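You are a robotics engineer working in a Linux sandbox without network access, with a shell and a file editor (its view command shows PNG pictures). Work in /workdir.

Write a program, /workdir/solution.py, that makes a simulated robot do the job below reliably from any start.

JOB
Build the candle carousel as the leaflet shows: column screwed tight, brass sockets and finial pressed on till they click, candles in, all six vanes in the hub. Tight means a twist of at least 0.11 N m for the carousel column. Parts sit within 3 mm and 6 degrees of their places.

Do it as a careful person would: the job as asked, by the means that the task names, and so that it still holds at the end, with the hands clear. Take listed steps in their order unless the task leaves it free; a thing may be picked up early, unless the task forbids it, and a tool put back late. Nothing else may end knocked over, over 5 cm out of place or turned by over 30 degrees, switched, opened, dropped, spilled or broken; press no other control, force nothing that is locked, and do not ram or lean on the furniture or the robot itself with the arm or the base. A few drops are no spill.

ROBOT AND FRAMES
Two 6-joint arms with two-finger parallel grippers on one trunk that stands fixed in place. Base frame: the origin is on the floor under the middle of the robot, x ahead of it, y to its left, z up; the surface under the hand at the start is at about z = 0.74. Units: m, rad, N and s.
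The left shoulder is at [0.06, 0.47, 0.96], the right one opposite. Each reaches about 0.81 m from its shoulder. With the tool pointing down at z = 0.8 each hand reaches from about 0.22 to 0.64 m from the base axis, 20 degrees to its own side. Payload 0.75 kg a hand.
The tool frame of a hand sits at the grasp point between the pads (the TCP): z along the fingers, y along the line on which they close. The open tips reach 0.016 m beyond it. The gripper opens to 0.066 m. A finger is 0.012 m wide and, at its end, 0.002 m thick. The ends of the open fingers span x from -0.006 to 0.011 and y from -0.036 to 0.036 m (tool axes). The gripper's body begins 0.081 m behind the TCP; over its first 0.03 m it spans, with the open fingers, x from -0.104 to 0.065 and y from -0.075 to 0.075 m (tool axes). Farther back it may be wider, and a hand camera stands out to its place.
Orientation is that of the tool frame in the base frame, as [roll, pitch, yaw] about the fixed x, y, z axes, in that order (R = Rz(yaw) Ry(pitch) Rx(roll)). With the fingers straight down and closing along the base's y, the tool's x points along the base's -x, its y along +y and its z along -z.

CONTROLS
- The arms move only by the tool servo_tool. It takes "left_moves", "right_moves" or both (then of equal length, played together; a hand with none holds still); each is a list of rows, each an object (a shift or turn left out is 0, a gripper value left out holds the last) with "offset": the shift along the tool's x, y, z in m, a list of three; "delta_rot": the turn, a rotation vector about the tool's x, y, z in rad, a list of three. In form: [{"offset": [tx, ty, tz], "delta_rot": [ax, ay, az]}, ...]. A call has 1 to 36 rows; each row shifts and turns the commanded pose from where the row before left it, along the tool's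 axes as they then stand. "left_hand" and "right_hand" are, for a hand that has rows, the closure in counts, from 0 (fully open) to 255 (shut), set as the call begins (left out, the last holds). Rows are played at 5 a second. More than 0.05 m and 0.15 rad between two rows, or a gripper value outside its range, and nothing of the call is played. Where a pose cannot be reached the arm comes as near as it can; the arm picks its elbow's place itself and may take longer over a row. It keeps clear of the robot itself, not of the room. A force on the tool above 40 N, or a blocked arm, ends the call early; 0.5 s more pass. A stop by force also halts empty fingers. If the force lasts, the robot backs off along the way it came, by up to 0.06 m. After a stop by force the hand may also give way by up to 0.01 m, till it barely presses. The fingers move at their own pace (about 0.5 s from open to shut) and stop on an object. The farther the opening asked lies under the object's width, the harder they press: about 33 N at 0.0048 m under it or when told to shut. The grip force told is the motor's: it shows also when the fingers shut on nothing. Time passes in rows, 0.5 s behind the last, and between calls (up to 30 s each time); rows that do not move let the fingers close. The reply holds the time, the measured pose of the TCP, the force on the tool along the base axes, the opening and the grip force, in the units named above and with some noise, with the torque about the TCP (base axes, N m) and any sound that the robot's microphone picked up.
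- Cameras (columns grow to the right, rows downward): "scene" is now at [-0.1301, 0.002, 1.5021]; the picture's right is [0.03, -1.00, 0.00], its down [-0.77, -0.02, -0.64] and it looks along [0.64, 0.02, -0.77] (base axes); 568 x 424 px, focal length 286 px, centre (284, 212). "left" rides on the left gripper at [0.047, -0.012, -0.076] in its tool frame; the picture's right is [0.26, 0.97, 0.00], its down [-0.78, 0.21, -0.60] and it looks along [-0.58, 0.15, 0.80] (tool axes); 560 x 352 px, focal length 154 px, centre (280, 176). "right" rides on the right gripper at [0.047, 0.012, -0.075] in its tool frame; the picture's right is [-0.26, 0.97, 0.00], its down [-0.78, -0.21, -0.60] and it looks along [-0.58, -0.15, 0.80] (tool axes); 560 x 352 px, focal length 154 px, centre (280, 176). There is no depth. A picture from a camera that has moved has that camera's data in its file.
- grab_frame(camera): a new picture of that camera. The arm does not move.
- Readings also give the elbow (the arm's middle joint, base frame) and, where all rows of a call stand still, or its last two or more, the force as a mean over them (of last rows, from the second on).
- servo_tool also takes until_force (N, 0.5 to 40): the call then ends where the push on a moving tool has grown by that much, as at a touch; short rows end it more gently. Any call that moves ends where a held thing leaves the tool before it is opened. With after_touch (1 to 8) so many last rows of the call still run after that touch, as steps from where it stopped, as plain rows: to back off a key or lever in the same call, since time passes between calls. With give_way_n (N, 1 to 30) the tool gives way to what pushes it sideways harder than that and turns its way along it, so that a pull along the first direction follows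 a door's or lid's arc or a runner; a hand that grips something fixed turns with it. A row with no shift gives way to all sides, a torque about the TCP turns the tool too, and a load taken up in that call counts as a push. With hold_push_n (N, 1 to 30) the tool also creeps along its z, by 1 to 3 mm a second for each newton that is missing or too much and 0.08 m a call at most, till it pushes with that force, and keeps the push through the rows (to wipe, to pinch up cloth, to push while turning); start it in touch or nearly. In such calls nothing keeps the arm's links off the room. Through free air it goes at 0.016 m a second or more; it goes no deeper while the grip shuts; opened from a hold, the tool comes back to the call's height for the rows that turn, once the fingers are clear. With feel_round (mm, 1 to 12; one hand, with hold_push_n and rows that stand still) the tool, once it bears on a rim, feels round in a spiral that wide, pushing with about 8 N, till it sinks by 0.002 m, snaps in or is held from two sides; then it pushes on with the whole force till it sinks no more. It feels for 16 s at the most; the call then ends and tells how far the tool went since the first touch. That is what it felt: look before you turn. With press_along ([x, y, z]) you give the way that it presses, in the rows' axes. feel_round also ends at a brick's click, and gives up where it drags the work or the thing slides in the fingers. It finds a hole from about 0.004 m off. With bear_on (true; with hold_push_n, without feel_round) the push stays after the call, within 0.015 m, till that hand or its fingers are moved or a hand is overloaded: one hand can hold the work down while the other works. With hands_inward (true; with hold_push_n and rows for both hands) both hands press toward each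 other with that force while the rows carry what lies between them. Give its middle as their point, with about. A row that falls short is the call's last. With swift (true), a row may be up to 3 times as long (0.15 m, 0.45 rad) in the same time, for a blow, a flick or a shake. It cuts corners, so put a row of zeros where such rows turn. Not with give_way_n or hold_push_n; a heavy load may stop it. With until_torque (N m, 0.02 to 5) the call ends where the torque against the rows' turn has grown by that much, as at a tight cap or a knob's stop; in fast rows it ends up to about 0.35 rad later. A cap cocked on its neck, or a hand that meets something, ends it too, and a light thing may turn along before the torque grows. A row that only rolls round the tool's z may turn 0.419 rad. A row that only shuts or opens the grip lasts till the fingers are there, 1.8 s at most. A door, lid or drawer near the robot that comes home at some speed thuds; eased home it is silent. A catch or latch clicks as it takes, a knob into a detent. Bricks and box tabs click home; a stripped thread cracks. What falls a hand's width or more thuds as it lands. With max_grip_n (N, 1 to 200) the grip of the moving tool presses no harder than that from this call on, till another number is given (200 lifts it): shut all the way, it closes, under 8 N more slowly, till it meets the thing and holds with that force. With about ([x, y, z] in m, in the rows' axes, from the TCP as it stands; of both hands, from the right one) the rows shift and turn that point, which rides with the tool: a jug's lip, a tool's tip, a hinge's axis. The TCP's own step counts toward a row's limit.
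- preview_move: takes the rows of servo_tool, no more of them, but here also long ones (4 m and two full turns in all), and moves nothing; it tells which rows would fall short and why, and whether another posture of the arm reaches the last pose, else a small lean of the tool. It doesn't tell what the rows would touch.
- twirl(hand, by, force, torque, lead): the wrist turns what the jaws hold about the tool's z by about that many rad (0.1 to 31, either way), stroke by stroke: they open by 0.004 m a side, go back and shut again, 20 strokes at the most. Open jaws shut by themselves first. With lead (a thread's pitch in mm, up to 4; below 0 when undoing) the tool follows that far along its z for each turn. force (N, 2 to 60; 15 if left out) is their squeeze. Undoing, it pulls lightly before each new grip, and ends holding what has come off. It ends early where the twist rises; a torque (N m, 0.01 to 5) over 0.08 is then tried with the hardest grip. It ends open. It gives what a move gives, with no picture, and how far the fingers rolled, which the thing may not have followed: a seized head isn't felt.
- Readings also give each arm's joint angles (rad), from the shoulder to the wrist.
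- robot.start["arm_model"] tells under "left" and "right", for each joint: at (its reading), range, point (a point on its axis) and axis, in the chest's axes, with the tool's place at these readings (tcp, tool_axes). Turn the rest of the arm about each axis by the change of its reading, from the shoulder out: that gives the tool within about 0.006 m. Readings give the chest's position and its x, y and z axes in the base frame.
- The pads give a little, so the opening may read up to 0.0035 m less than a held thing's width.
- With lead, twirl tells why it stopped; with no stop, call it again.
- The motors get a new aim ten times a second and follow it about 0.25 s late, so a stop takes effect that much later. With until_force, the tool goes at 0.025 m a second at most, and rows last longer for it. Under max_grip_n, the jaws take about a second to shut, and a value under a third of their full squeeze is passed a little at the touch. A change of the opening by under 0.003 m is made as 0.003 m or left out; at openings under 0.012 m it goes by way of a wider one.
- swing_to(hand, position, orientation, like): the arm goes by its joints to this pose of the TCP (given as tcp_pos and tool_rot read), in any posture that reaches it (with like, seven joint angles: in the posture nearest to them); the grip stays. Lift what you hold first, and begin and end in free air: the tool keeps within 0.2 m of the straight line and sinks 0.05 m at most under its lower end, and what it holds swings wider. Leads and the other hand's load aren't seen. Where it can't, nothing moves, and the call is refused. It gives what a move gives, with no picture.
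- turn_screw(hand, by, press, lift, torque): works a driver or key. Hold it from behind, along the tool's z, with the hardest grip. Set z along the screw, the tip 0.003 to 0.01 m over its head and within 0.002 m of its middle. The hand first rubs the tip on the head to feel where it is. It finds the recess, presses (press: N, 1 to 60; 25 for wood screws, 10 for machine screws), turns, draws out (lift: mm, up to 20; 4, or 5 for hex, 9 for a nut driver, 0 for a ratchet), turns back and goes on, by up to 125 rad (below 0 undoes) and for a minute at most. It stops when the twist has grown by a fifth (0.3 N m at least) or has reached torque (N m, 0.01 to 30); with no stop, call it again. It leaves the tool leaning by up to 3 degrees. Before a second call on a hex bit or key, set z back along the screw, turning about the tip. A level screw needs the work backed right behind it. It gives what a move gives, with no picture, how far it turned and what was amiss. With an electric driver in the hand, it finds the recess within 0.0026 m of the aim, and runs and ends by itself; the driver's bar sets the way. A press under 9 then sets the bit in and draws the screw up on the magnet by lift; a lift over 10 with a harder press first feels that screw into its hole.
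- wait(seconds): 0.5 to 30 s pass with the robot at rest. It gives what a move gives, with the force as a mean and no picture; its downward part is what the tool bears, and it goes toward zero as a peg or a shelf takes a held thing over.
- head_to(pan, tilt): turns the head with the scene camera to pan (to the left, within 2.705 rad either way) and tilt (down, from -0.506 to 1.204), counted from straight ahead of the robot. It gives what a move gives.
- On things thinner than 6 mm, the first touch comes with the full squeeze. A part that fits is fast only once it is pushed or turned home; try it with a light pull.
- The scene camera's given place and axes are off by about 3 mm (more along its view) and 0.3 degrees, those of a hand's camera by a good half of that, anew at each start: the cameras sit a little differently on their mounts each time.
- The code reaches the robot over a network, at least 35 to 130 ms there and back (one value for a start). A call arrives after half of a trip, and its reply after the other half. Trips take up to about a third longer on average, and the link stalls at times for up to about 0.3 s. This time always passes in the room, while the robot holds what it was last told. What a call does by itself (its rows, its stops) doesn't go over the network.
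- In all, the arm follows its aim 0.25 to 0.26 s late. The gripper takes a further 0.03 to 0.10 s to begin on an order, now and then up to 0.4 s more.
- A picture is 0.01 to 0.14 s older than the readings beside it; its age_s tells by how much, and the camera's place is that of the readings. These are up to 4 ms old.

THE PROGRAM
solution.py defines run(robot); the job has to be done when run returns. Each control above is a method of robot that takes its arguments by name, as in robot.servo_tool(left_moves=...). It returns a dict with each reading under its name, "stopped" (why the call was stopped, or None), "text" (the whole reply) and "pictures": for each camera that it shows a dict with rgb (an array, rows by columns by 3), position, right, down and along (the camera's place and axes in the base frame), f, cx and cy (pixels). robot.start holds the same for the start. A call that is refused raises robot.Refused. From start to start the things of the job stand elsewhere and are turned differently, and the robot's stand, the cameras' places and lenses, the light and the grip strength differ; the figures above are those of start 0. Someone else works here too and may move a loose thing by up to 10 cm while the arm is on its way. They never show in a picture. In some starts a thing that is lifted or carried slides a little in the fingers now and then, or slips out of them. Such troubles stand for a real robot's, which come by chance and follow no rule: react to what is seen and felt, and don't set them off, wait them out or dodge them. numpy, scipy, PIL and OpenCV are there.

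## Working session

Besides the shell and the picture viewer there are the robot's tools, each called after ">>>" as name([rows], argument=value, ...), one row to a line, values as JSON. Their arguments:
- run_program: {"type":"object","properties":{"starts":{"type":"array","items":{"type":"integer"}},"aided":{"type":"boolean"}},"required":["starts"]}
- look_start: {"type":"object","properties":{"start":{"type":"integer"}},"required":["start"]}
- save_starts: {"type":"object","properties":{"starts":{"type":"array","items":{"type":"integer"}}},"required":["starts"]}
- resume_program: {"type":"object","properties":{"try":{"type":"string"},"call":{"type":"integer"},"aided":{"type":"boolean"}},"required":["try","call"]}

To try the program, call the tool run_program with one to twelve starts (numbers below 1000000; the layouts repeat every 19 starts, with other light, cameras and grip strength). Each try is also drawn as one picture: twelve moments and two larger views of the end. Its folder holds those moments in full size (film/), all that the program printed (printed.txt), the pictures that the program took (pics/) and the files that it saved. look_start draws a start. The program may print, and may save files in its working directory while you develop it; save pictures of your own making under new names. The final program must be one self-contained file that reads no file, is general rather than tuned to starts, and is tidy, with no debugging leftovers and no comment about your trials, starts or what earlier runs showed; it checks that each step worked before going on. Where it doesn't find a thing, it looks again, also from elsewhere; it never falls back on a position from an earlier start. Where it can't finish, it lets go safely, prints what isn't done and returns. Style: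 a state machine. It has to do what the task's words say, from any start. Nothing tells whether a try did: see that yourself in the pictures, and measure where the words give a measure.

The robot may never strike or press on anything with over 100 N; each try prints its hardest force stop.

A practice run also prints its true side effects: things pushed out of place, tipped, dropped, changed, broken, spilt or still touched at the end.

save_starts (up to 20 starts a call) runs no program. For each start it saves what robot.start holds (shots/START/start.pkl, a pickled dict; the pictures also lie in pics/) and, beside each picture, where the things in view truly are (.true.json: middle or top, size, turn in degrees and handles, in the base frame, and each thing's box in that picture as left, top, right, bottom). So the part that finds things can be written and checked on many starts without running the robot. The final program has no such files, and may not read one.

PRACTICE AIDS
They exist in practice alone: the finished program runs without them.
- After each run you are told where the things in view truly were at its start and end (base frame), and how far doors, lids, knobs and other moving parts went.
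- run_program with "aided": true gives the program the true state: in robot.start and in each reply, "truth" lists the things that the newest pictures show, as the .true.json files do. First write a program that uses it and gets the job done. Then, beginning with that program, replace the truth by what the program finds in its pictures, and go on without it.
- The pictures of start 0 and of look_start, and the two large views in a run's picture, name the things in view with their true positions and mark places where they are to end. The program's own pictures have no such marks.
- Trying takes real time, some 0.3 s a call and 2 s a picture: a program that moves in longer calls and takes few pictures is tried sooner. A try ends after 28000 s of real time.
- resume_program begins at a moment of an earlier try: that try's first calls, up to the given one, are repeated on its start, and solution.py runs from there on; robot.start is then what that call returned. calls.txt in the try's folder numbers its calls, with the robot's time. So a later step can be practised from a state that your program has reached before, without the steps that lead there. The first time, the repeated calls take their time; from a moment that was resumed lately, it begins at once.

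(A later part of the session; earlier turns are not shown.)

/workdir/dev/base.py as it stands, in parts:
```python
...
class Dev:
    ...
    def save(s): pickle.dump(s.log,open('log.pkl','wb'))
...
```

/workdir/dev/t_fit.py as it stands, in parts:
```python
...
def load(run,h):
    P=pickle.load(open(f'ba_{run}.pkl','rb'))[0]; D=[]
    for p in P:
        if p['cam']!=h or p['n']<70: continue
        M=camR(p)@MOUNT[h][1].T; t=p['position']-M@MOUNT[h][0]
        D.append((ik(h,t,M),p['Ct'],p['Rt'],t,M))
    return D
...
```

```bash
cd /workdir && cat > dev/t_sheet_end.py <<'E'
import sys,glob,json,os,numpy as np
from PIL import Image,ImageDraw
run=sys.argv[1]; feet=eval(sys.argv[2]); out=sys.argv[3]
T=300
def proj(c,p):
    d=np.array(p)-c['position']; z=d@c['along']
    return (c['cx']+c['f']*(d@c['right'])/z, c['cy']+c['f']*(d@c['down'])/z, z)
def crop(f,c,p,r):
    u,v,z=proj(c,p); h=c['f']*r/z
    im=Image.open(f).convert('RGB').crop((int(u-h),int(v-h),int(u+h),int(v+h))).resize((T,T),Image.LANCZOS)
    return im
rows=[]
for s,(x,y) in feet.items():
    fs=sorted(glob.glob(f'runs/{run}_start{s}/pics/*.png'),key=lambda f:int(os.path.basename(f).split('_')[0]))
    cs={f:json.load(open(f[:-4]+'.json')) for f in fs}
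    tiles=[]
    sc=[f for f in fs if 'scene' in f][-1]
    tiles.append((sc,crop(sc,cs[sc],(x,y,.85),.16)))
    hand=[f for f in fs if 'scene' not in f]
    for f in [hand[-1],hand[-2],hand[-3],hand[-5]]:
        tiles.append((f,crop(f,cs[f],(x,y,.87),.17)))
    row=Image.new('RGB',(T*5,T))
    for i,(f,t) in enumerate(tiles):
        ImageDraw.Draw(t).text((3,3),f'{s} {os.path.basename(f)}',fill=(255,0,0)); row.paste(t,(i*T,0))
    rows.append(row)
im=Image.new('RGB',(T*5,T*len(rows)))
for i,r in enumerate(rows): im.paste(r,(0,i*T))
im.save(out)
E
python3 dev/t_sheet_end.py 059 "{147:(.413,-.105),148:(.434,.16),149:(.362,-.135),150:(.454,-.21)}" v/end059a.png
python3 dev/t_sheet_end.py 059 "{151:(.401,.098),152:(.413,.15),153:(.363,-.189),154:(.412,-.126)}" v/end059b.png; sed -n 395,660p dev/mb_job.py
```

```text
            return self.release
        arm.glide(shift(0, 0, rise[2, 3] - fitting.touch - self.HOVER) @ arm.T, 0.01)
        return self.mount

    def feel_for(self, goal):
        """Lower the held part at one likely spot after another till it goes in; false if it has not."""
        arm, slot, fitting = self.arm, self.slot, FITTING[self.slot.kind]
        vague = np.cross(arm.T[:3, 1], EZ)[:2] * (0.0005 + 0.012 * norm(apply(arm.load[1], fitting.lead) - Gripper.TIP))
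        arm.ease(shift(0, 0, fitting.touch + 0.008) @ goal @ inv(arm.load[1]))
        for _ in range(3 if fitting.clicks else 5):
            held = arm.load[1]
            point, mark = apply(held, fitting.lead), apply(goal, fitting.lead) + fitting.touch * EZ
            misses = [apply(tool, point)[:2] for tried, tool in self.misses if tried is slot]
            aim, way = np.r_[likeliest(fitting.capture, vague, misses), fitting.touch], arm.rates(point)[:3, 1]
            arm.settle(shift(aim + self.HOVER * way / way[2]) @ goal @ inv(held), point)
            reached = arm.sink(point, mark[2] - 0.0045, self.HOVER + 0.0025, fitting.push) - mark
            log('peck', mm(aim[:2]), mm(reached), 'tool', mm(reached * [1, 1, 0] @ arm.T[:3, :3]))  #dev
            if (self.press_home if slot.kind == 'socket' else self.slide_home)(shift(*reached[:2], 0) @ goal):
                return True
            self.misses.append((slot, shift(-mark) @ arm.T))
            arm.lift(apply(arm.load[1], fitting.lead), mark[2] + max(reached[2], 0) + self.HOVER)
            arm.anchor()
            view = arm.look()
            self.check_grip(view, 0.0012)
            if not turned_like(arm.load[1], held, 0.07):
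                break
            point = apply(arm.load[1], fitting.lead)
            too_high = apply(self.misses[-1][1], point)[2]
            if slot.kind in ('column', 'candle', 'vane') and abs(too_high) < 0.004:
                self.check_depth(point, too_high)
            if slot.kind == 'vane':
                self.bench.follow_spin(slot.host, view)
                goal = slot.T
        return False

    def slide_home(self, goal):
        """Take a part that has been lowered on to its seat; false if it has not found its way."""
        arm, fitting = self.arm, FITTING[self.slot.kind]
        tool, point, seat = goal @ inv(arm.load[1]), apply(arm.load[1], fitting.lead), apply(goal, fitting.lead)[2]
        height = apply(arm.T, point)[2] - seat
        if height > fitting.touch - 0.003:
            return False
        while height > fitting.rest + 0.007:
            level = max(height - 0.008, fitting.rest + 0.004)
            arm.settle(shift(0, 0, level) @ tool, point, (0.001, 0.002, 0.03), tries=2)
            height = apply(arm.T, point)[2] - seat
            log('slide', mm(level), mm(apply(arm.T, point) - apply(tool, point)), arm.force)  #dev
            if height > level + 0.005:
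                break
        height = arm.sink(point, seat + fitting.rest - 0.001)[2] - seat
        log('sunk', mm(height), arm.force)  #dev
        if self.slot.kind == 'vane' and height > 0.0025:
            self.check_grip(arm.look(), 0.003)
            height = apply(arm.T @ arm.load[1], fitting.lead)[2] - seat
        return fitting.clicks or height < max(fitting.touch - 0.0075, fitting.rest + 0.0015)

    def press_home(self, goal):
        """Let the fingertips slide down on to a socket's flange, and press; false if it stays on top of its pin."""
        arm, (shape, held), ledge = self.arm, self.arm.load, FITTING['socket'].ledge * EZ
        arm.rest(2, max_grip_n=6)
        arm.press(apply(goal @ inv(held), Gripper.TIP) * [1, 1, 0] + apply(goal, ledge) * EZ, 30)
        if arm.heard or apply(arm.T, Gripper.TIP)[2] < apply(goal, ledge)[2] + 0.0025:
            return True
        arm.rest(4, max_grip_n=200)
        arm.load = shape, shift((Gripper.TIP - apply(held, ledge)) * EZ) @ held
        return False

    def release(self):
        slot, foot = self.slot, self.bench.foot
        self.bench.built.append(slot)
        T = self.let_go()
        self.felt_home = T[2, 3] < slot.T[2, 3] + 0.002
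        if slot.kind == 'hub':
            slot.place = alike(slot.place, inv(slot.host.T) @ T, 0)
        if self.arm.heard and FITTING[slot.kind].clicks:
            self.seated[slot], foot.place = True, shift(*(T[:2, 3] - slot.T[:2, 3]), 0) @ foot.T
        self.back_off()
        self.stand = self.arm.T
        return self.check

    def review(self):
        """Get ready to check a part that has been found on the carousel."""
        slot = self.slot = self.unchecked()[0]
        self.seated[slot], leg = False, self.planner.plan(slot, slot.T, self.bench.space(slot))
        if not (leg and leg.final):
            return self.choose
        self.leg, self.arm, self.stand = leg, self.body.arms[leg.hand], leg.target @ leg.grip @ shift(0, 0, -Planner.BACK)
        self.arm.heard, self.felt_home = '', False
        return self.check

    def check(self):
        """See that the part stays in its place with the fingers off."""
        bench, arm, slot, fitting = self.bench, self.arm, self.slot, FITTING[self.slot.kind]
        space = bench.space()
        views = self.body.look_from(arm, glances(arm, space, self.stand, apply(slot.T, slot.shape.probes[0][::6]), 2, self.rng), space)
        views = views or [arm.look()]
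        if slot.kind not in ('column', 'finial'):
            bench.refit_built(slot if slot.kind == 'hub' else slot.host, views)
        expected = shift(0, 0, fitting.rest) @ slot.T
        fits = [refine(slot.shape, T, views, bench.around(slot), spread=(0.003, 0.06))
                for T in shift(0, 0, np.arange(0, fitting.touch - fitting.rest, 0.004)) @ expected]
        fit = max(fits, key=lambda fit: fit.score - 5 * fit.T[2, 3])
        log('check', slot.kind, round(fit.score, 2), round(fit.seen), change(expected, fit.T, slot.shape), arm.heard, truth(slot))  #dev
        note('check', views, [(slot.shape, fit.T)])  #dev
        self.part, off = Thing(slot.kind, fit.T), fit.T[:3, 3] - expected[:3, 3]
        there = fit.score > 0.3 and norm(off[:2]) < 0.004
        if fitting.clicks:
            home = arm.heard or there and self.attempts['reseat'] > 1 and off[2] < 0.0022
        else:
            home = there and off[2] < (0.0036 if self.felt_home else 0.0022)
        if home:
            self.seated[slot] = True
            return self.progress()
        if not there:
            bench.refind_carousel()
            if slot not in bench.built:
                return self.lose(slot.middle)
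        if self.again('unseated', 3 if fitting.clicks else 2):
            return self.reseat if there else self.check
        if there and not fitting.clicks:
            bench.built.remove(slot)
            bench.loose.append(self.part)
            return self.choose
        self.seated[slot] = False
        return self.progress()

    def reseat(self):
        """Press home a part that sits high or askew in its place."""
        arm, slot, leg, fitting = self.arm, self.slot, self.leg, FITTING[self.slot.kind]
        order, lean = slot.shape.order or 48, unit(self.part.T[:3, 2] * [1, 1, 0])
        poses = shift(self.part.T[:3, 3] - slot.T[:3, 3]) @ slot.T @ turn(2, 2 * np.pi * np.arange(order) / order)
        T = self.planner.target(slot.kind, arm, leg, self.bench.space(slot), poses, -0.3 * abs((poses @ leg.grip)[:, :3, 1] @ lean))
        if T is None:
            raise Trouble(f'no room to press the {slot.kind}')
        tool, opening = T @ leg.grip, 0.009 if slot.kind == 'finial' else leg.opening
        self.body.travel(arm, arm.chain.inverse(tool @ shift(0, 0, -Planner.BACK)), self.bench.space(), opening=opening)
        if slot.kind == 'finial':
            tool = shift(0, 0, T[2, 3] + fitting.ledge + 0.003 - apply(tool, Gripper.TIP)[2]) @ tool
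        arm.ease(tool @ shift(0, 0, -0.02), tool @ shift(0, 0, -0.008))
        arm.settle(tool, within=(0.0006, 0.001, 0.02))
        if slot.kind != 'finial':
            arm.rest(8, opening=0, max_grip_n=6)
        log('reseat', mm(arm.opening), abs(tool[:3, 1] @ lean), truth(slot))  #dev
        with contextlib.suppress(Trouble):
            arm.press(apply(tool, Gripper.TIP), 30 if fitting.clicks else 7)
        arm.rest(4, opening=leg.opening, max_grip_n=200)
        self.felt_home = True
        self.back_off()
        return self.check

    # ---- screwing

    def on_column(self, height, roll=-2.6):
        """The tool pose on the column's axis at a height, with the wrist at a roll."""
        chain = self.arm.chain
        return chain.forward(np.r_[chain.inverse(self.bench.column.T @ hand_pose(height * EZ))[:5], chain.side * roll])

    def straddle(self):
        """Find the column by sight, and lower the open fingers round its neck."""
        bench, column, space = self.bench, self.bench.column, self.bench.space()
        arm = self.arm = self.body.nearest(column)
        above = self.on_column(0.215)
        views = self.body.look_from(arm, glances(arm, space, above, apply(column.T, ring(0.012, 0.12, 6)), 3, self.rng), space)
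        fit = refine(column.shape, shift(0, 0, 0.003) @ column.T, views, bench.around(column), reach=(6, 4, 3, 2, 1.5, 1.2),
                     spread=(0.004, 0.004, 0.004, 0.02, 0.02, 0.1))
        log('column', round(fit.score, 2), change(column.T, fit.T, column.shape))  #dev
        note('column', views, [(column.shape, fit.T)])  #dev
        if fit.score < 0.35:
            bench.refind_carousel()
            return self.choose
        bench.foot.place = shift(*(fit.T[:2, 3] - column.T[:2, 3]), 0) @ bench.foot.T
        self.body.travel(arm, arm.chain.inverse(above), space, opening=0.046)
        self.neck = 0.11 + fit.T[2, 3] - column.T[2, 3]
        arm.ease(*(self.on_column(self.neck + height) for height in (0.05, 0.025, 0.003)))
        return self.turn_foot if self.tight else self.screw

    def take_column(self, height, squeeze):
        self.arm.settle(self.on_column(height), np.zeros(3), (0.0007, 0.002, 0.02))
        self.arm.rest(6, opening=0, max_grip_n=squeeze)
        if not 0.018 < self.arm.opening < 0.029:
            raise Trouble('the fingers did not close on the column')

    def screw(self):
        """Turn the column down, stroke by stroke, till the twist has risen and stays up."""
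        arm, height, twists = self.arm, self.neck, [0.03]
        for stroke in range(9):
            self.take_column(height, 24 if stroke < 6 else 200)
            roll, high = -2.6, 0
            while roll < 2.79 and high < 3:
                roll = min(2.8, roll + (0.25 if high else 0.6 if stroke > 2 else 1.35))
                height = arm.T[2, 3] - self.bench.column.T[2, 3]
                arm.roll(self.on_column(height, roll), 6)
                twist = (arm.reply[arm.hand + '_wrist_torque'][2] + arm.rest()[arm.hand + '_wrist_torque'][2]) / 2
                rise = twist - min(np.median(twists), 0.05)
                high = 3 if rise > 0.22 else high + 1 if rise > 0.13 else 0
                twists.append(twist)
            log('stroke', stroke, mm(height), mm(arm.opening), mm(arm.T[:2, 3] - self.bench.column.T[:2, 3]), np.round(twists[-9:], 2))  #dev
            arm.nudge(np.zeros(6), rest=1)
            arm.rest(3, opening=0.044)
            self.tight = high == 3
            if self.tight:
                break
            height = max(0.11, height)
            arm.follow(arm.sweep(arm.goal, arm.chain.inverse(self.on_column(height + 0.002))))
            arm.resync()
        arm.glide(shift(0, 0, 0.1) @ arm.T, 0.015)
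        self.bench.refind_carousel()
        return self.progress() if self.tight else self.choose

    def turn_foot(self):
        """Turn the carousel on a little by its column, the way that keeps it tight."""
        bench, arm = self.bench, self.arm
        self.take_column(self.neck, 24)
        arm.roll(self.on_column(self.neck, -2.0), 0)
        arm.rest(3, opening=0.044)
        arm.glide(shift(0, 0, 0.1) @ arm.T, 0.015)
        bench.foot.place = bench.foot.T @ turn(2, -0.5)
        bench.refind_carousel()
        return self.choose

    # ---- ending

    def inspect(self):
        """See that everything is still on the carousel."""
        self.doubt, count = False, len(self.bench.built)
        self.bench.refind_carousel()
        if len(self.bench.built) < count:
            self.last_seen, self.searches = self.bench.foot.middle, 0
        return self.finish if self.tight and not self.bench.free_slots() + self.unchecked() else self.choose

    def recover(self):
        """After a mishap: get clear, and carry on with the part if it is still held."""
        arm, self.doubt = self.body.busy, self.sited
        if arm is None or self.model is None and not self.bench.loose:
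            return self.choose if self.bench.loose else self.survey
        arm.resync()
        if arm.load:
            arm.rest(5, opening=0)
            final = self.leg.final and self.part is not self.bench.foot
            arrived = final and norm(apply(arm.T, arm.load[1][:3, 3]) - self.slot.T[:3, 3]) < FITTING[self.slot.kind].touch + 0.008
            if arrived and (arm.heard or arm.empty):
                return self.release
            if not arm.empty:
                with contextlib.suppress(Trouble):
                    arm.glide(shift(0, 0, 0.6 * HANDLING[self.part.kind].rise) @ arm.T, 0.01)
                arm.rest(2, max_grip_n=HANDLING[self.part.kind].squeeze)
                return self.mount if final else self.set_down
        elif self.leg and self.part in self.bench.things():
            self.planner.shun(self.leg, self.part.T)
        dropped, arm.load = arm.load, None
        arm.rest(3, opening=min(max(arm.opening, self.leg.width if dropped else 0) + 0.012, Gripper.WIDEST), max_grip_n=200)
        with contextlib.suppress(Trouble):
            arm.glide(arm.T @ shift(0, 0, -0.03), 0.01)
        if dropped:
            return self.lose(apply(arm.T, Gripper.TIP))
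        return self.lose(None) if self.part in self.bench.loose and not self.again('in vain', 1) else self.choose

    def finish(self):
        """Put down what is still held, and take the hand out of the way."""
        if self.arm and self.arm.load:
            self.leg.target = None
            self.set_down()
        self.body.park(self.bench.space())


def run(robot):
```

View /workdir/v/end059a.png

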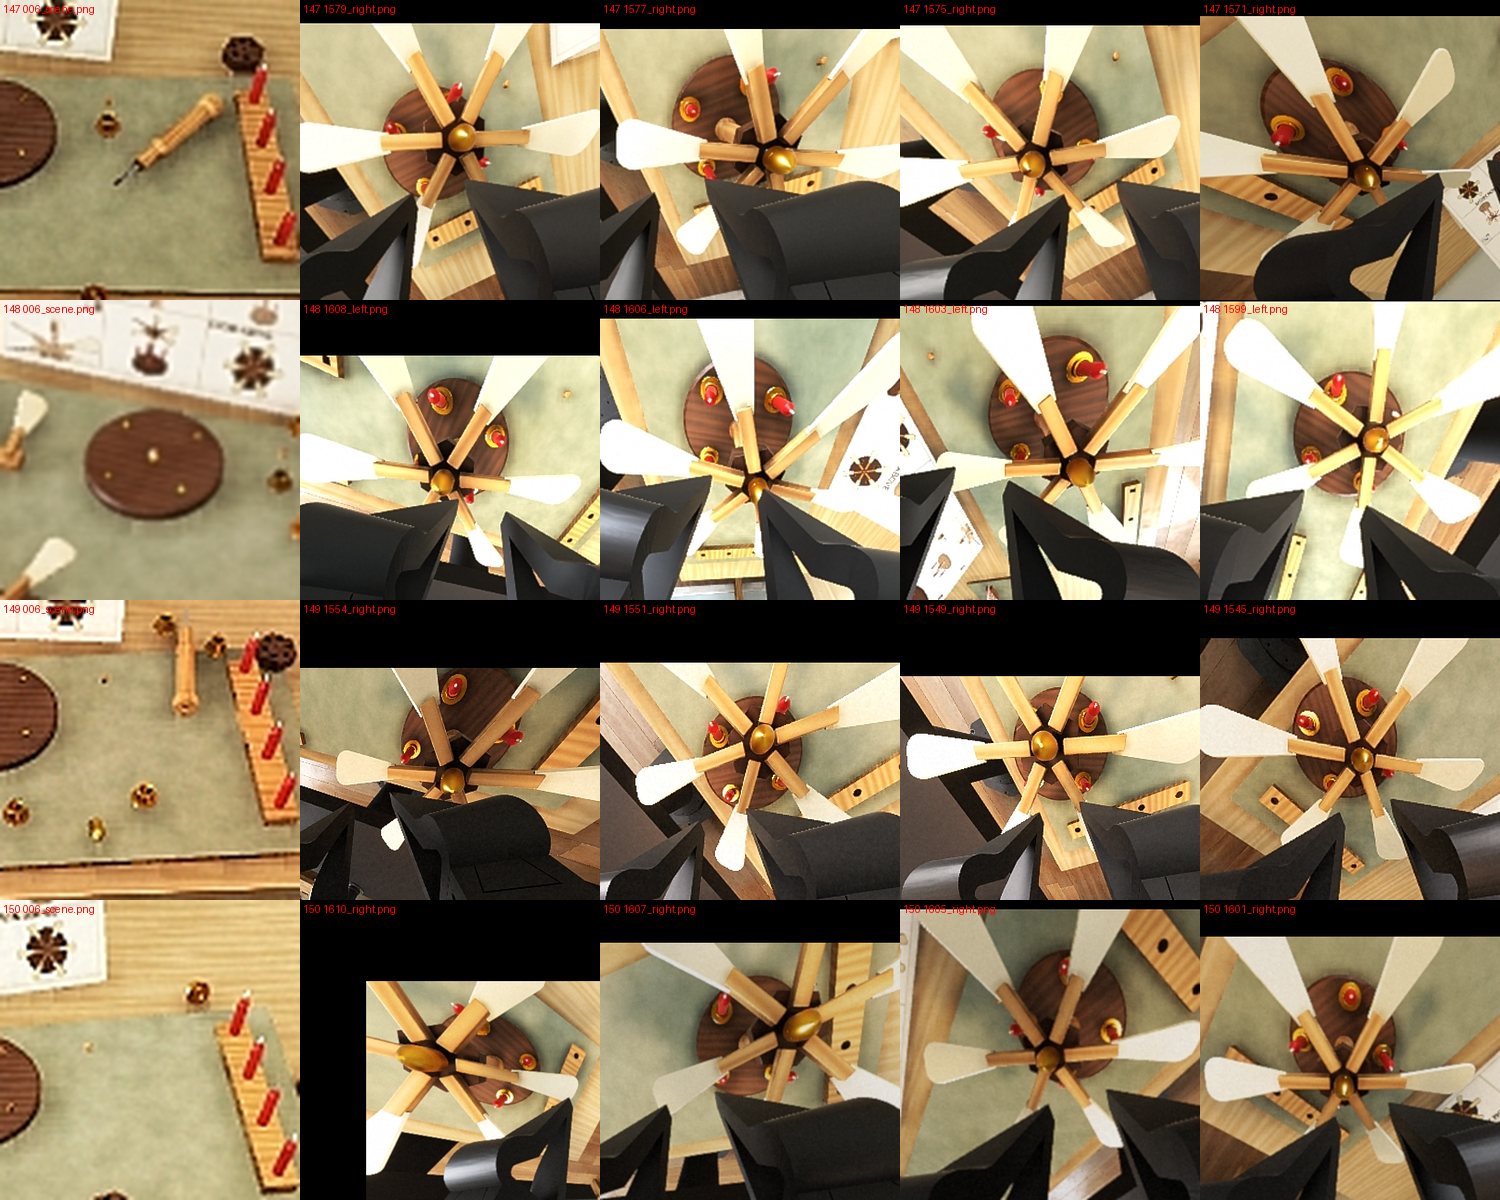

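View /workdir/v/end059b.png

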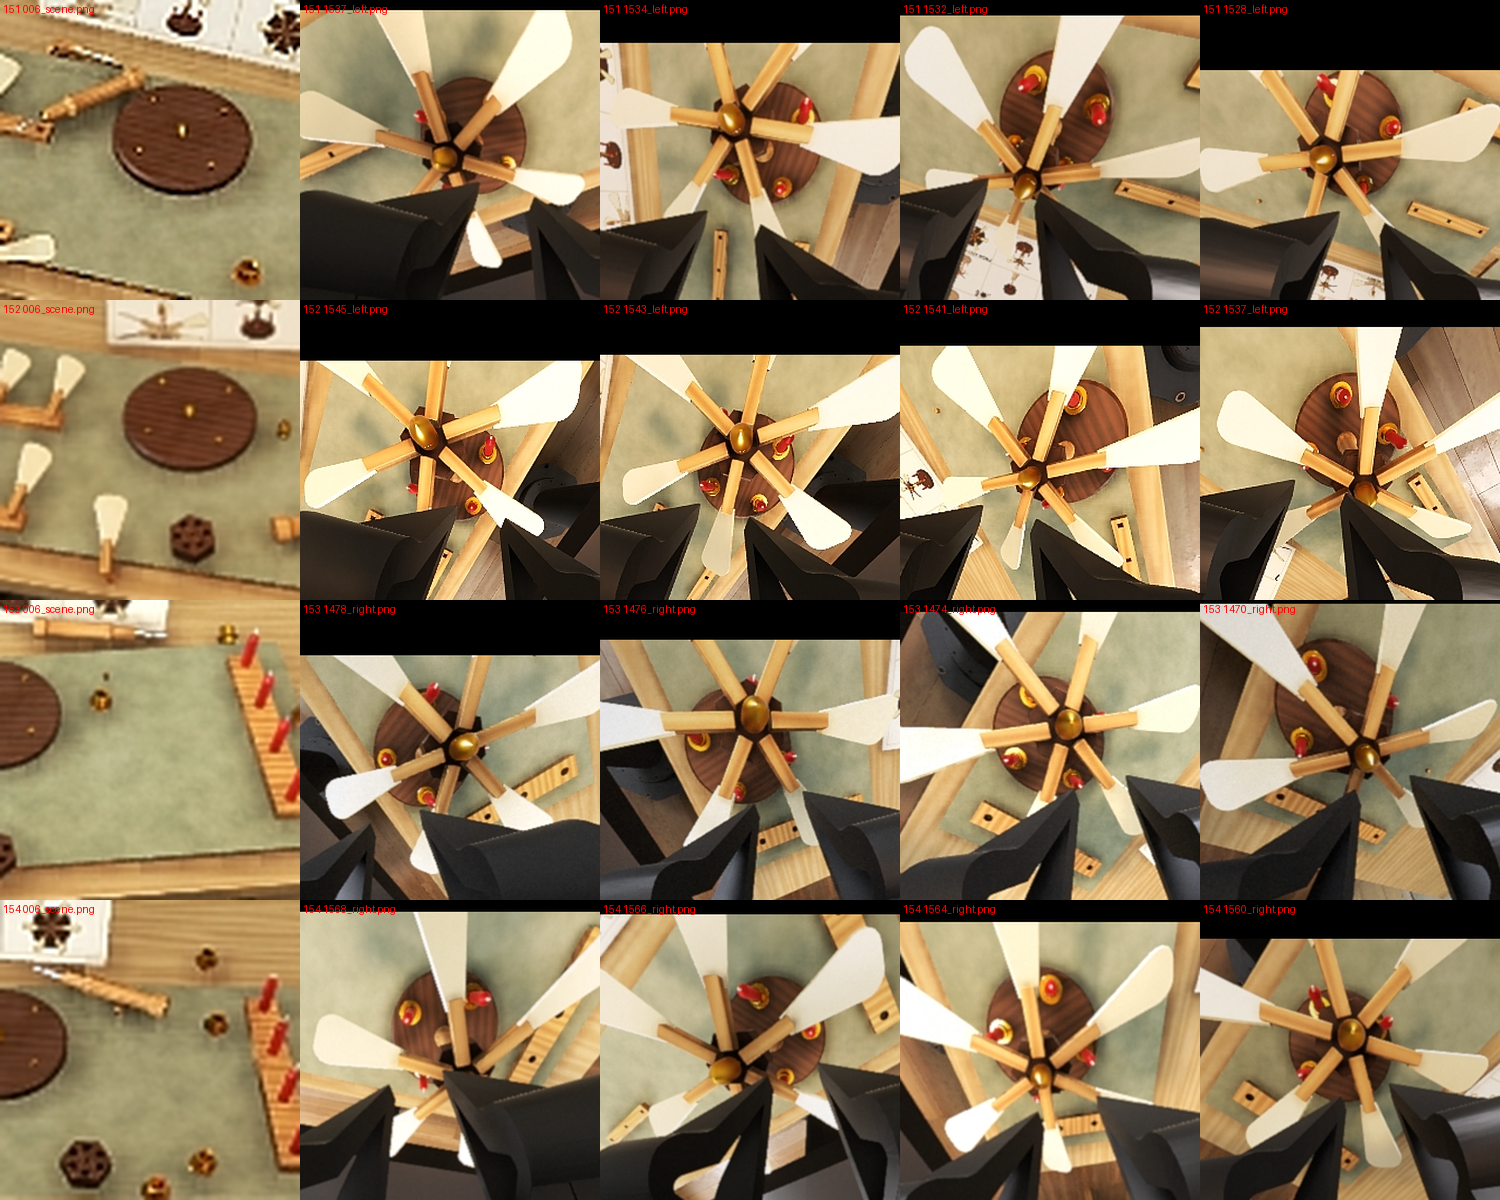

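```bash
cd /workdir; sed -n 29,74p dev/mb_job.py; sed -n 660,680p dev/mb_job.py; cat runs/059_start15[04]/printed.txt
```

```text
class Builder:
    """The state machine. Each state is a method that gives the next state."""

    HOVER = 0.004

    def __init__(self, robot):
        self.rng = np.random.default_rng(0)
        self.body = Body(robot, self.rng)
        self.bench, self.planner = Bench(self.body, self.rng), Planner(self.body.rig, self.body.gripper, self.rng)
        self.sited = self.tidy = self.tight = self.doubt = self.felt_home = False
        self.model = self.part = self.slot = self.leg = self.arm = self.stand = self.last_seen = self.neck = None
        self.ghost, self.cleared, self.stuck, self.views, self.misses = [], [], [], [], []
        self.moved, self.seated, self.unseen = collections.Counter(), {}, np.zeros(3)
        self.searches, self.jams, self.attempts = 0, 0, collections.Counter()

    def run(self, state=None):
        state = state or self.survey
        for step in itertools.count():
            checkpoint(self, state)  #dev
            self.attempts[state.__name__] += 1
            if self.attempts[state.__name__] > 30 or step > 1000:
                state = self.finish
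            try:
                state = state()
            except (Trouble, self.body.robot.Refused, ArithmeticError, LookupError, ValueError, cv2.error) as trouble:
                print(f'{state.__name__}: {trouble}')
                log('TROUBLE', trouble, '' if isinstance(trouble, Trouble) else __import__('traceback').format_exc())  #dev
                state = None if state == self.finish else self.recover
            if state is None:
                break
        undone = [] if self.tight else ['column']
        undone += [slot.kind for slot in self.bench.parts[2:] if slot not in self.bench.built or not self.seated.get(slot)]
        print('Not done or not sure: ' + ', '.join(undone) if undone else 'The carousel is built.')

    def progress(self):
        self.attempts.clear()
        self.planner.renew()
        return self.choose

    def again(self, reason, times):
        """Whether to try once more for a reason; not after so many times in a row."""
        self.attempts[reason] += 1
        return self.attempts[reason] % (times + 1) > 0

    # ---- deciding

def run(robot):
    Builder(robot).run()
grasp: the hand has met something
The carousel is built.
mount: a pose is out of reach
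The carousel is built.
```

>>> run_program(starts=[155,156,157,158])

```text
start 155: the program ran to its end; ended at 2204 s after 1381 calls; force stops 0; side effects: none; picture: runs/060_start155/film.png
truly, at the start (base frame, m): carousel foot middle [0.548, 0.017, 0.766], turned -89.0 degrees; chime candle middle [0.392, -0.315, 0.79], turned -89.0 degrees; chime candle middle [0.462, -0.314, 0.79], turned -89.0 degrees; chime candle middle [0.532, -0.313, 0.79], turned -89.0 degrees; chime candle middle [0.602, -0.312, 0.79], turned -89.0 degrees; fan hub middle [0.41, -0.368, 0.761], turned 177.0 degrees; fan vane middle [0.335, 0.435, 0.748], turned -126.0 degrees; fan vane middle [0.405, 0.261, 0.764], turned 1.0 degrees; fan vane middle [0.406, 0.185, 0.764], turned 1.0 degrees; fan vane middle [0.546, 0.379, 0.753], turned -64.0 degrees; fan vane middle [0.56, 0.263, 0.764], turned 1.0 degrees; fan vane middle [0.561, 0.188, 0.764], turned 1.0 degrees; carousel column middle [0.592, -0.177, 0.764], turned 3.0 degrees; candle socket middle [0.394, -0.19, 0.763], turned -93.0 degrees; candle socket middle [0.323, -0.214, 0.755], turned -133.0 degrees; candle socket middle [0.543, -0.353, 0.763], turned -78.0 degrees
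truly, at the end (base frame, m): carousel foot middle [0.44, -0.162, 0.766], turned 159.0 degrees; chime candle middle [0.414, -0.105, 0.819], turned -11.0 degrees; chime candle middle [0.496, -0.136, 0.819], turned -92.0 degrees; chime candle middle [0.465, -0.218, 0.819], turned -165.0 degrees; chime candle middle [0.383, -0.187, 0.819], turned 160.0 degrees; fan hub middle [0.44, -0.162, 0.919], turned 89.0 degrees; fan vane middle [0.382, -0.194, 0.928], turned -151.0 degrees; fan vane middle [0.441, -0.095, 0.928], turned 89.0 degrees; fan vane middle [0.498, -0.129, 0.928], turned 29.0 degrees; fan vane middle [0.44, -0.228, 0.928], turned -91.0 degrees; fan vane middle [0.383, -0.128, 0.928], turned 149.0 degrees; fan vane middle [0.497, -0.195, 0.928], turned -31.0 degrees; carousel column middle [0.44, -0.162, 0.86], turned 33.0 degrees; candle socket middle [0.414, -0.105, 0.781], turned 1.0 degrees; candle socket middle [0.383, -0.187, 0.782], turned -174.0 degrees; candle socket middle [0.465, -0.218, 0.782], turned 125.0 degrees
The carousel is built.

start 156: the program ran to its end; ended at 2366 s after 1550 calls; force stops 0; side effects: none; picture: runs/060_start156/film.png
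truly, at the start (base frame, m): carousel foot middle [0.603, 0.18, 0.766], turned -90.0 degrees; chime candle middle [0.443, -0.15, 0.79], turned -90.0 degrees; chime candle middle [0.513, -0.15, 0.79], turned -90.0 degrees; chime candle middle [0.583, -0.15, 0.79], turned -90.0 degrees; chime candle middle [0.653, -0.15, 0.79], turned -90.0 degrees; fan hub middle [0.487, -0.209, 0.761], turned 9.0 degrees; fan vane middle [0.443, 0.571, 0.751], turned -159.0 degrees; fan vane middle [0.368, 0.377, 0.749], turned -81.0 degrees; fan vane middle [0.463, 0.35, 0.764], turned 0.0 degrees; fan vane middle [0.645, 0.531, 0.753], turned -116.0 degrees; fan vane middle [0.618, 0.425, 0.764], turned 0.0 degrees; fan vane middle [0.618, 0.35, 0.764], turned 0.0 degrees; carousel column middle [0.375, 0.078, 0.761], turned 87.0 degrees; candle socket middle [0.407, 0.26, 0.763], turned 91.0 degrees; candle socket middle [0.524, 0.046, 0.763], turned -150.0 degrees; candle socket middle [0.657, -0.19, 0.763], turned 141.0 degrees
truly, at the end (base frame, m): carousel foot middle [0.474, 0.195, 0.766], turned -146.0 degrees; chime candle middle [0.535, 0.183, 0.819], turned 7.0 degrees; chime candle middle [0.463, 0.134, 0.819], turned 133.0 degrees; chime candle middle [0.486, 0.256, 0.819], turned 109.0 degrees; chime candle middle [0.413, 0.207, 0.819], turned -136.0 degrees; fan hub middle [0.474, 0.195, 0.919], turned 2.0 degrees; fan vane middle [0.439, 0.251, 0.928], turned 122.0 degrees; fan vane middle [0.54, 0.197, 0.928], turned 2.0 degrees; fan vane middle [0.509, 0.139, 0.928], turned -58.0 degrees; fan vane middle [0.408, 0.193, 0.928], turned -178.0 degrees; fan vane middle [0.506, 0.253, 0.928], turned 62.0 degrees; fan vane middle [0.443, 0.136, 0.928], turned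 -118.0 degrees; carousel column middle [0.474, 0.195, 0.86], turned -126.0 degrees; candle socket middle [0.463, 0.134, 0.781], turned 89.0 degrees; candle socket middle [0.535, 0.183, 0.782], turned -48.0 degrees; candle socket middle [0.413, 0.206, 0.782], turned 130.0 degrees
lift: stopped in row 6 (right hand): the held thing left the tool; the commanded pose is now the measured one
The carousel is built.

start 157: the program ran to its end; ended at 2229 s after 1372 calls; force stops 0; side effects: none; picture: runs/060_start157/film.png
truly, at the start (base frame, m): carousel foot middle [0.553, 0.03, 0.766], turned -90.0 degrees; chime candle middle [0.393, -0.3, 0.79], turned -90.0 degrees; chime candle middle [0.463, -0.3, 0.79], turned -90.0 degrees; chime candle middle [0.533, -0.3, 0.79], turned -90.0 degrees; chime candle middle [0.603, -0.3, 0.79], turned -90.0 degrees; fan hub middle [0.517, -0.219, 0.761], turned 114.0 degrees; fan vane middle [0.413, 0.35, 0.764], turned 0.0 degrees; fan vane middle [0.413, 0.275, 0.764], turned 0.0 degrees; fan vane middle [0.358, 0.176, 0.756], turned 15.0 degrees; fan vane middle [0.565, 0.427, 0.75], turned -177.0 degrees; fan vane middle [0.412, 0.46, 0.746], turned 141.0 degrees; fan vane middle [0.568, 0.2, 0.764], turned 0.0 degrees; carousel column middle [0.34, -0.171, 0.762], turned 84.0 degrees; candle socket middle [0.307, 0.059, 0.753], turned -151.0 degrees; candle socket middle [0.657, -0.377, 0.753], turned 171.0 degrees; candle socket middle [0.559, -0.132, 0.763], turned -15.0 degrees
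truly, at the end (base frame, m): carousel foot middle [0.411, -0.158, 0.766], turned 89.0 degrees; chime candle middle [0.456, -0.115, 0.819], turned -127.0 degrees; chime candle middle [0.454, -0.203, 0.819], turned -91.0 degrees; chime candle middle [0.368, -0.113, 0.819], turned 40.0 degrees; chime candle middle [0.366, -0.201, 0.819], turned 81.0 degrees; fan hub middle [0.411, -0.158, 0.919], turned 120.0 degrees; fan vane middle [0.445, -0.215, 0.928], turned -60.0 degrees; fan vane middle [0.378, -0.101, 0.928], turned 120.0 degrees; fan vane middle [0.444, -0.101, 0.928], turned 60.0 degrees; fan vane middle [0.345, -0.158, 0.928], turned -180.0 degrees; fan vane middle [0.379, -0.216, 0.928], turned -120.0 degrees; fan vane middle [0.478, -0.158, 0.928], turned 0.0 degrees; carousel column middle [0.411, -0.158, 0.86], turned 94.0 degrees; candle socket middle [0.368, -0.113, 0.782], turned 80.0 degrees; candle socket middle [0.366, -0.201, 0.782], turned -71.0 degrees; candle socket middle [0.456, -0.115, 0.781], turned 142.0 degrees
The carousel is built.

start 158: the program ran to its end; ended at 2138 s after 1387 calls; force stops 0; side effects: none; picture: runs/060_start158/film.png
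truly, at the start (base frame, m): carousel foot middle [0.503, -0.09, 0.766], turned -90.0 degrees; chime candle middle [0.343, -0.42, 0.79], turned -90.0 degrees; chime candle middle [0.413, -0.42, 0.79], turned -90.0 degrees; chime candle middle [0.483, -0.42, 0.79], turned -90.0 degrees; chime candle middle [0.553, -0.42, 0.79], turned -90.0 degrees; fan hub middle [0.587, -0.244, 0.761], turned 42.0 degrees; fan vane middle [0.42, 0.387, 0.746], turned 9.0 degrees; fan vane middle [0.363, 0.155, 0.764], turned 0.0 degrees; fan vane middle [0.363, 0.08, 0.764], turned 0.0 degrees; fan vane middle [0.518, 0.23, 0.764], turned 0.0 degrees; fan vane middle [0.518, 0.155, 0.764], turned 0.0 degrees; fan vane middle [0.518, 0.08, 0.764], turned 0.0 degrees; carousel column middle [0.346, -0.043, 0.764], turned 117.0 degrees; candle socket middle [0.335, -0.241, 0.763], turned -124.0 degrees; candle socket middle [0.444, -0.325, 0.763], turned 83.0 degrees; candle socket middle [0.504, -0.213, 0.763], turned -119.0 degrees
truly, at the end (base frame, m): carousel foot middle [0.363, -0.193, 0.766], turned 125.0 degrees; chime candle middle [0.374, -0.132, 0.819], turned -62.0 degrees; chime candle middle [0.302, -0.182, 0.819], turned -31.0 degrees; chime candle middle [0.352, -0.254, 0.819], turned 52.0 degrees; fan hub middle [0.363, -0.192, 0.919], turned 96.0 degrees; fan vane middle [0.309, -0.231, 0.928], turned -144.0 degrees; fan vane middle [0.424, -0.219, 0.928], turned -24.0 degrees; fan vane middle [0.417, -0.154, 0.928], turned 36.0 degrees; fan vane middle [0.37, -0.258, 0.928], turned -84.0 degrees; fan vane middle [0.303, -0.165, 0.928], turned 156.0 degrees; fan vane middle [0.356, -0.127, 0.928], turned 96.0 degrees; carousel column middle [0.363, -0.193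, 0.86], turned -65.0 degrees; candle socket middle [0.302, -0.182, 0.782], turned -168.0 degrees; candle socket middle [0.374, -0.132, 0.781], turned -107.0 degrees; candle socket middle [0.352, -0.254, 0.781], turned -84.0 degrees; brass finial middle [0.363, -0.193, 0.955], turned 36.0 degrees
The carousel is built.
```

```bash
cd /workdir; sed -i "s/    tiles.append((sc,crop(sc,cs\[sc\],(x,y,.85),.16)))//; s/hand\[-3\],hand\[-5\]/hand[-3],hand[-4],hand[-5]/" dev/t_sheet_end.py; python3 dev/t_sheet_end.py 060 "{155:(.44,-.162),156:(.474,.195),157:(.411,-.158),158:(.363,-.193)}" v/end060.png; md5sum solution.py runs/060_start158/solution.py; grep -nE "#dev|open\(|pickle|truth|np\.load|imread|imwrite" solution.py; head -30 solution.py
```

```text
f8f8485d7450bc92271025ce3753fc68  solution.py
f8f8485d7450bc92271025ce3753fc68  runs/060_start158/solution.py
"""Builds the candle carousel in the leaflet's order: column, sockets, candles, hub, vanes, finial.

The state machine is the class Builder at the end. Its main ways are:

    survey -> choose                            calibrate the arms by sight and find the parts
    choose -> choose_site, clear_site           make room for the foot where one arm reaches all round it
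    choose -> approach -> grasp -> lift         take a part
    lift   -> set_down -> choose                put it down for a better grip, or for the other hand
    lift   -> mount -> release -> check         put it in its place and see that it sits
    check  -> reseat -> check                   press home what sits high or has not clicked
    choose -> straddle -> screw, turn_foot      tighten the column, or turn the carousel by it
    choose -> seek                              look again for a part that is not where it was
    choose -> inspect -> finish                 see that all is there, and take the hands away
    any    -> recover                           after a slip, a stop or a refusal

Lengths are in m and angles in rad, but the parts' shapes and some tables are in mm and degrees.
Poses are 4 x 4 matrices.
"""
import collections
import contextlib
import copy
import functools
import itertools

import cv2
import numpy as np
from scipy import ndimage
from scipy.sparse import csgraph
from scipy.spatial import ConvexHull, cKDTree
from scipy.spatial.transform import Rotation
```

View /workdir/v/end060.png

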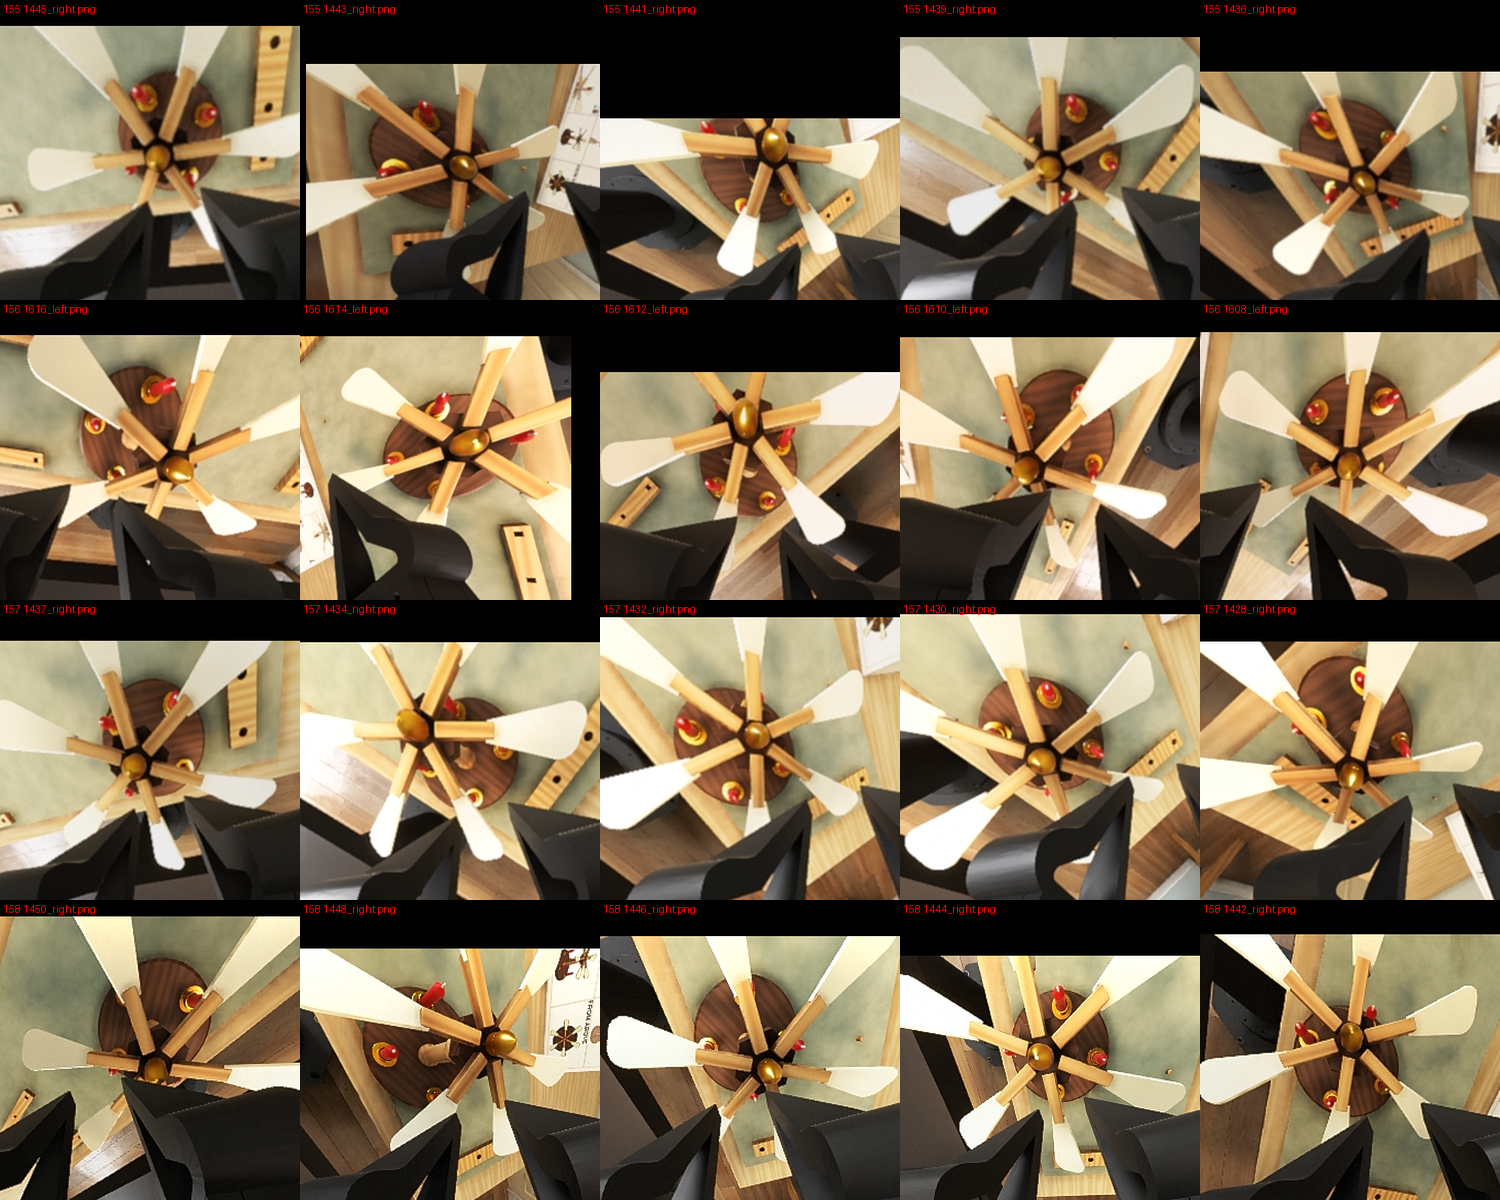

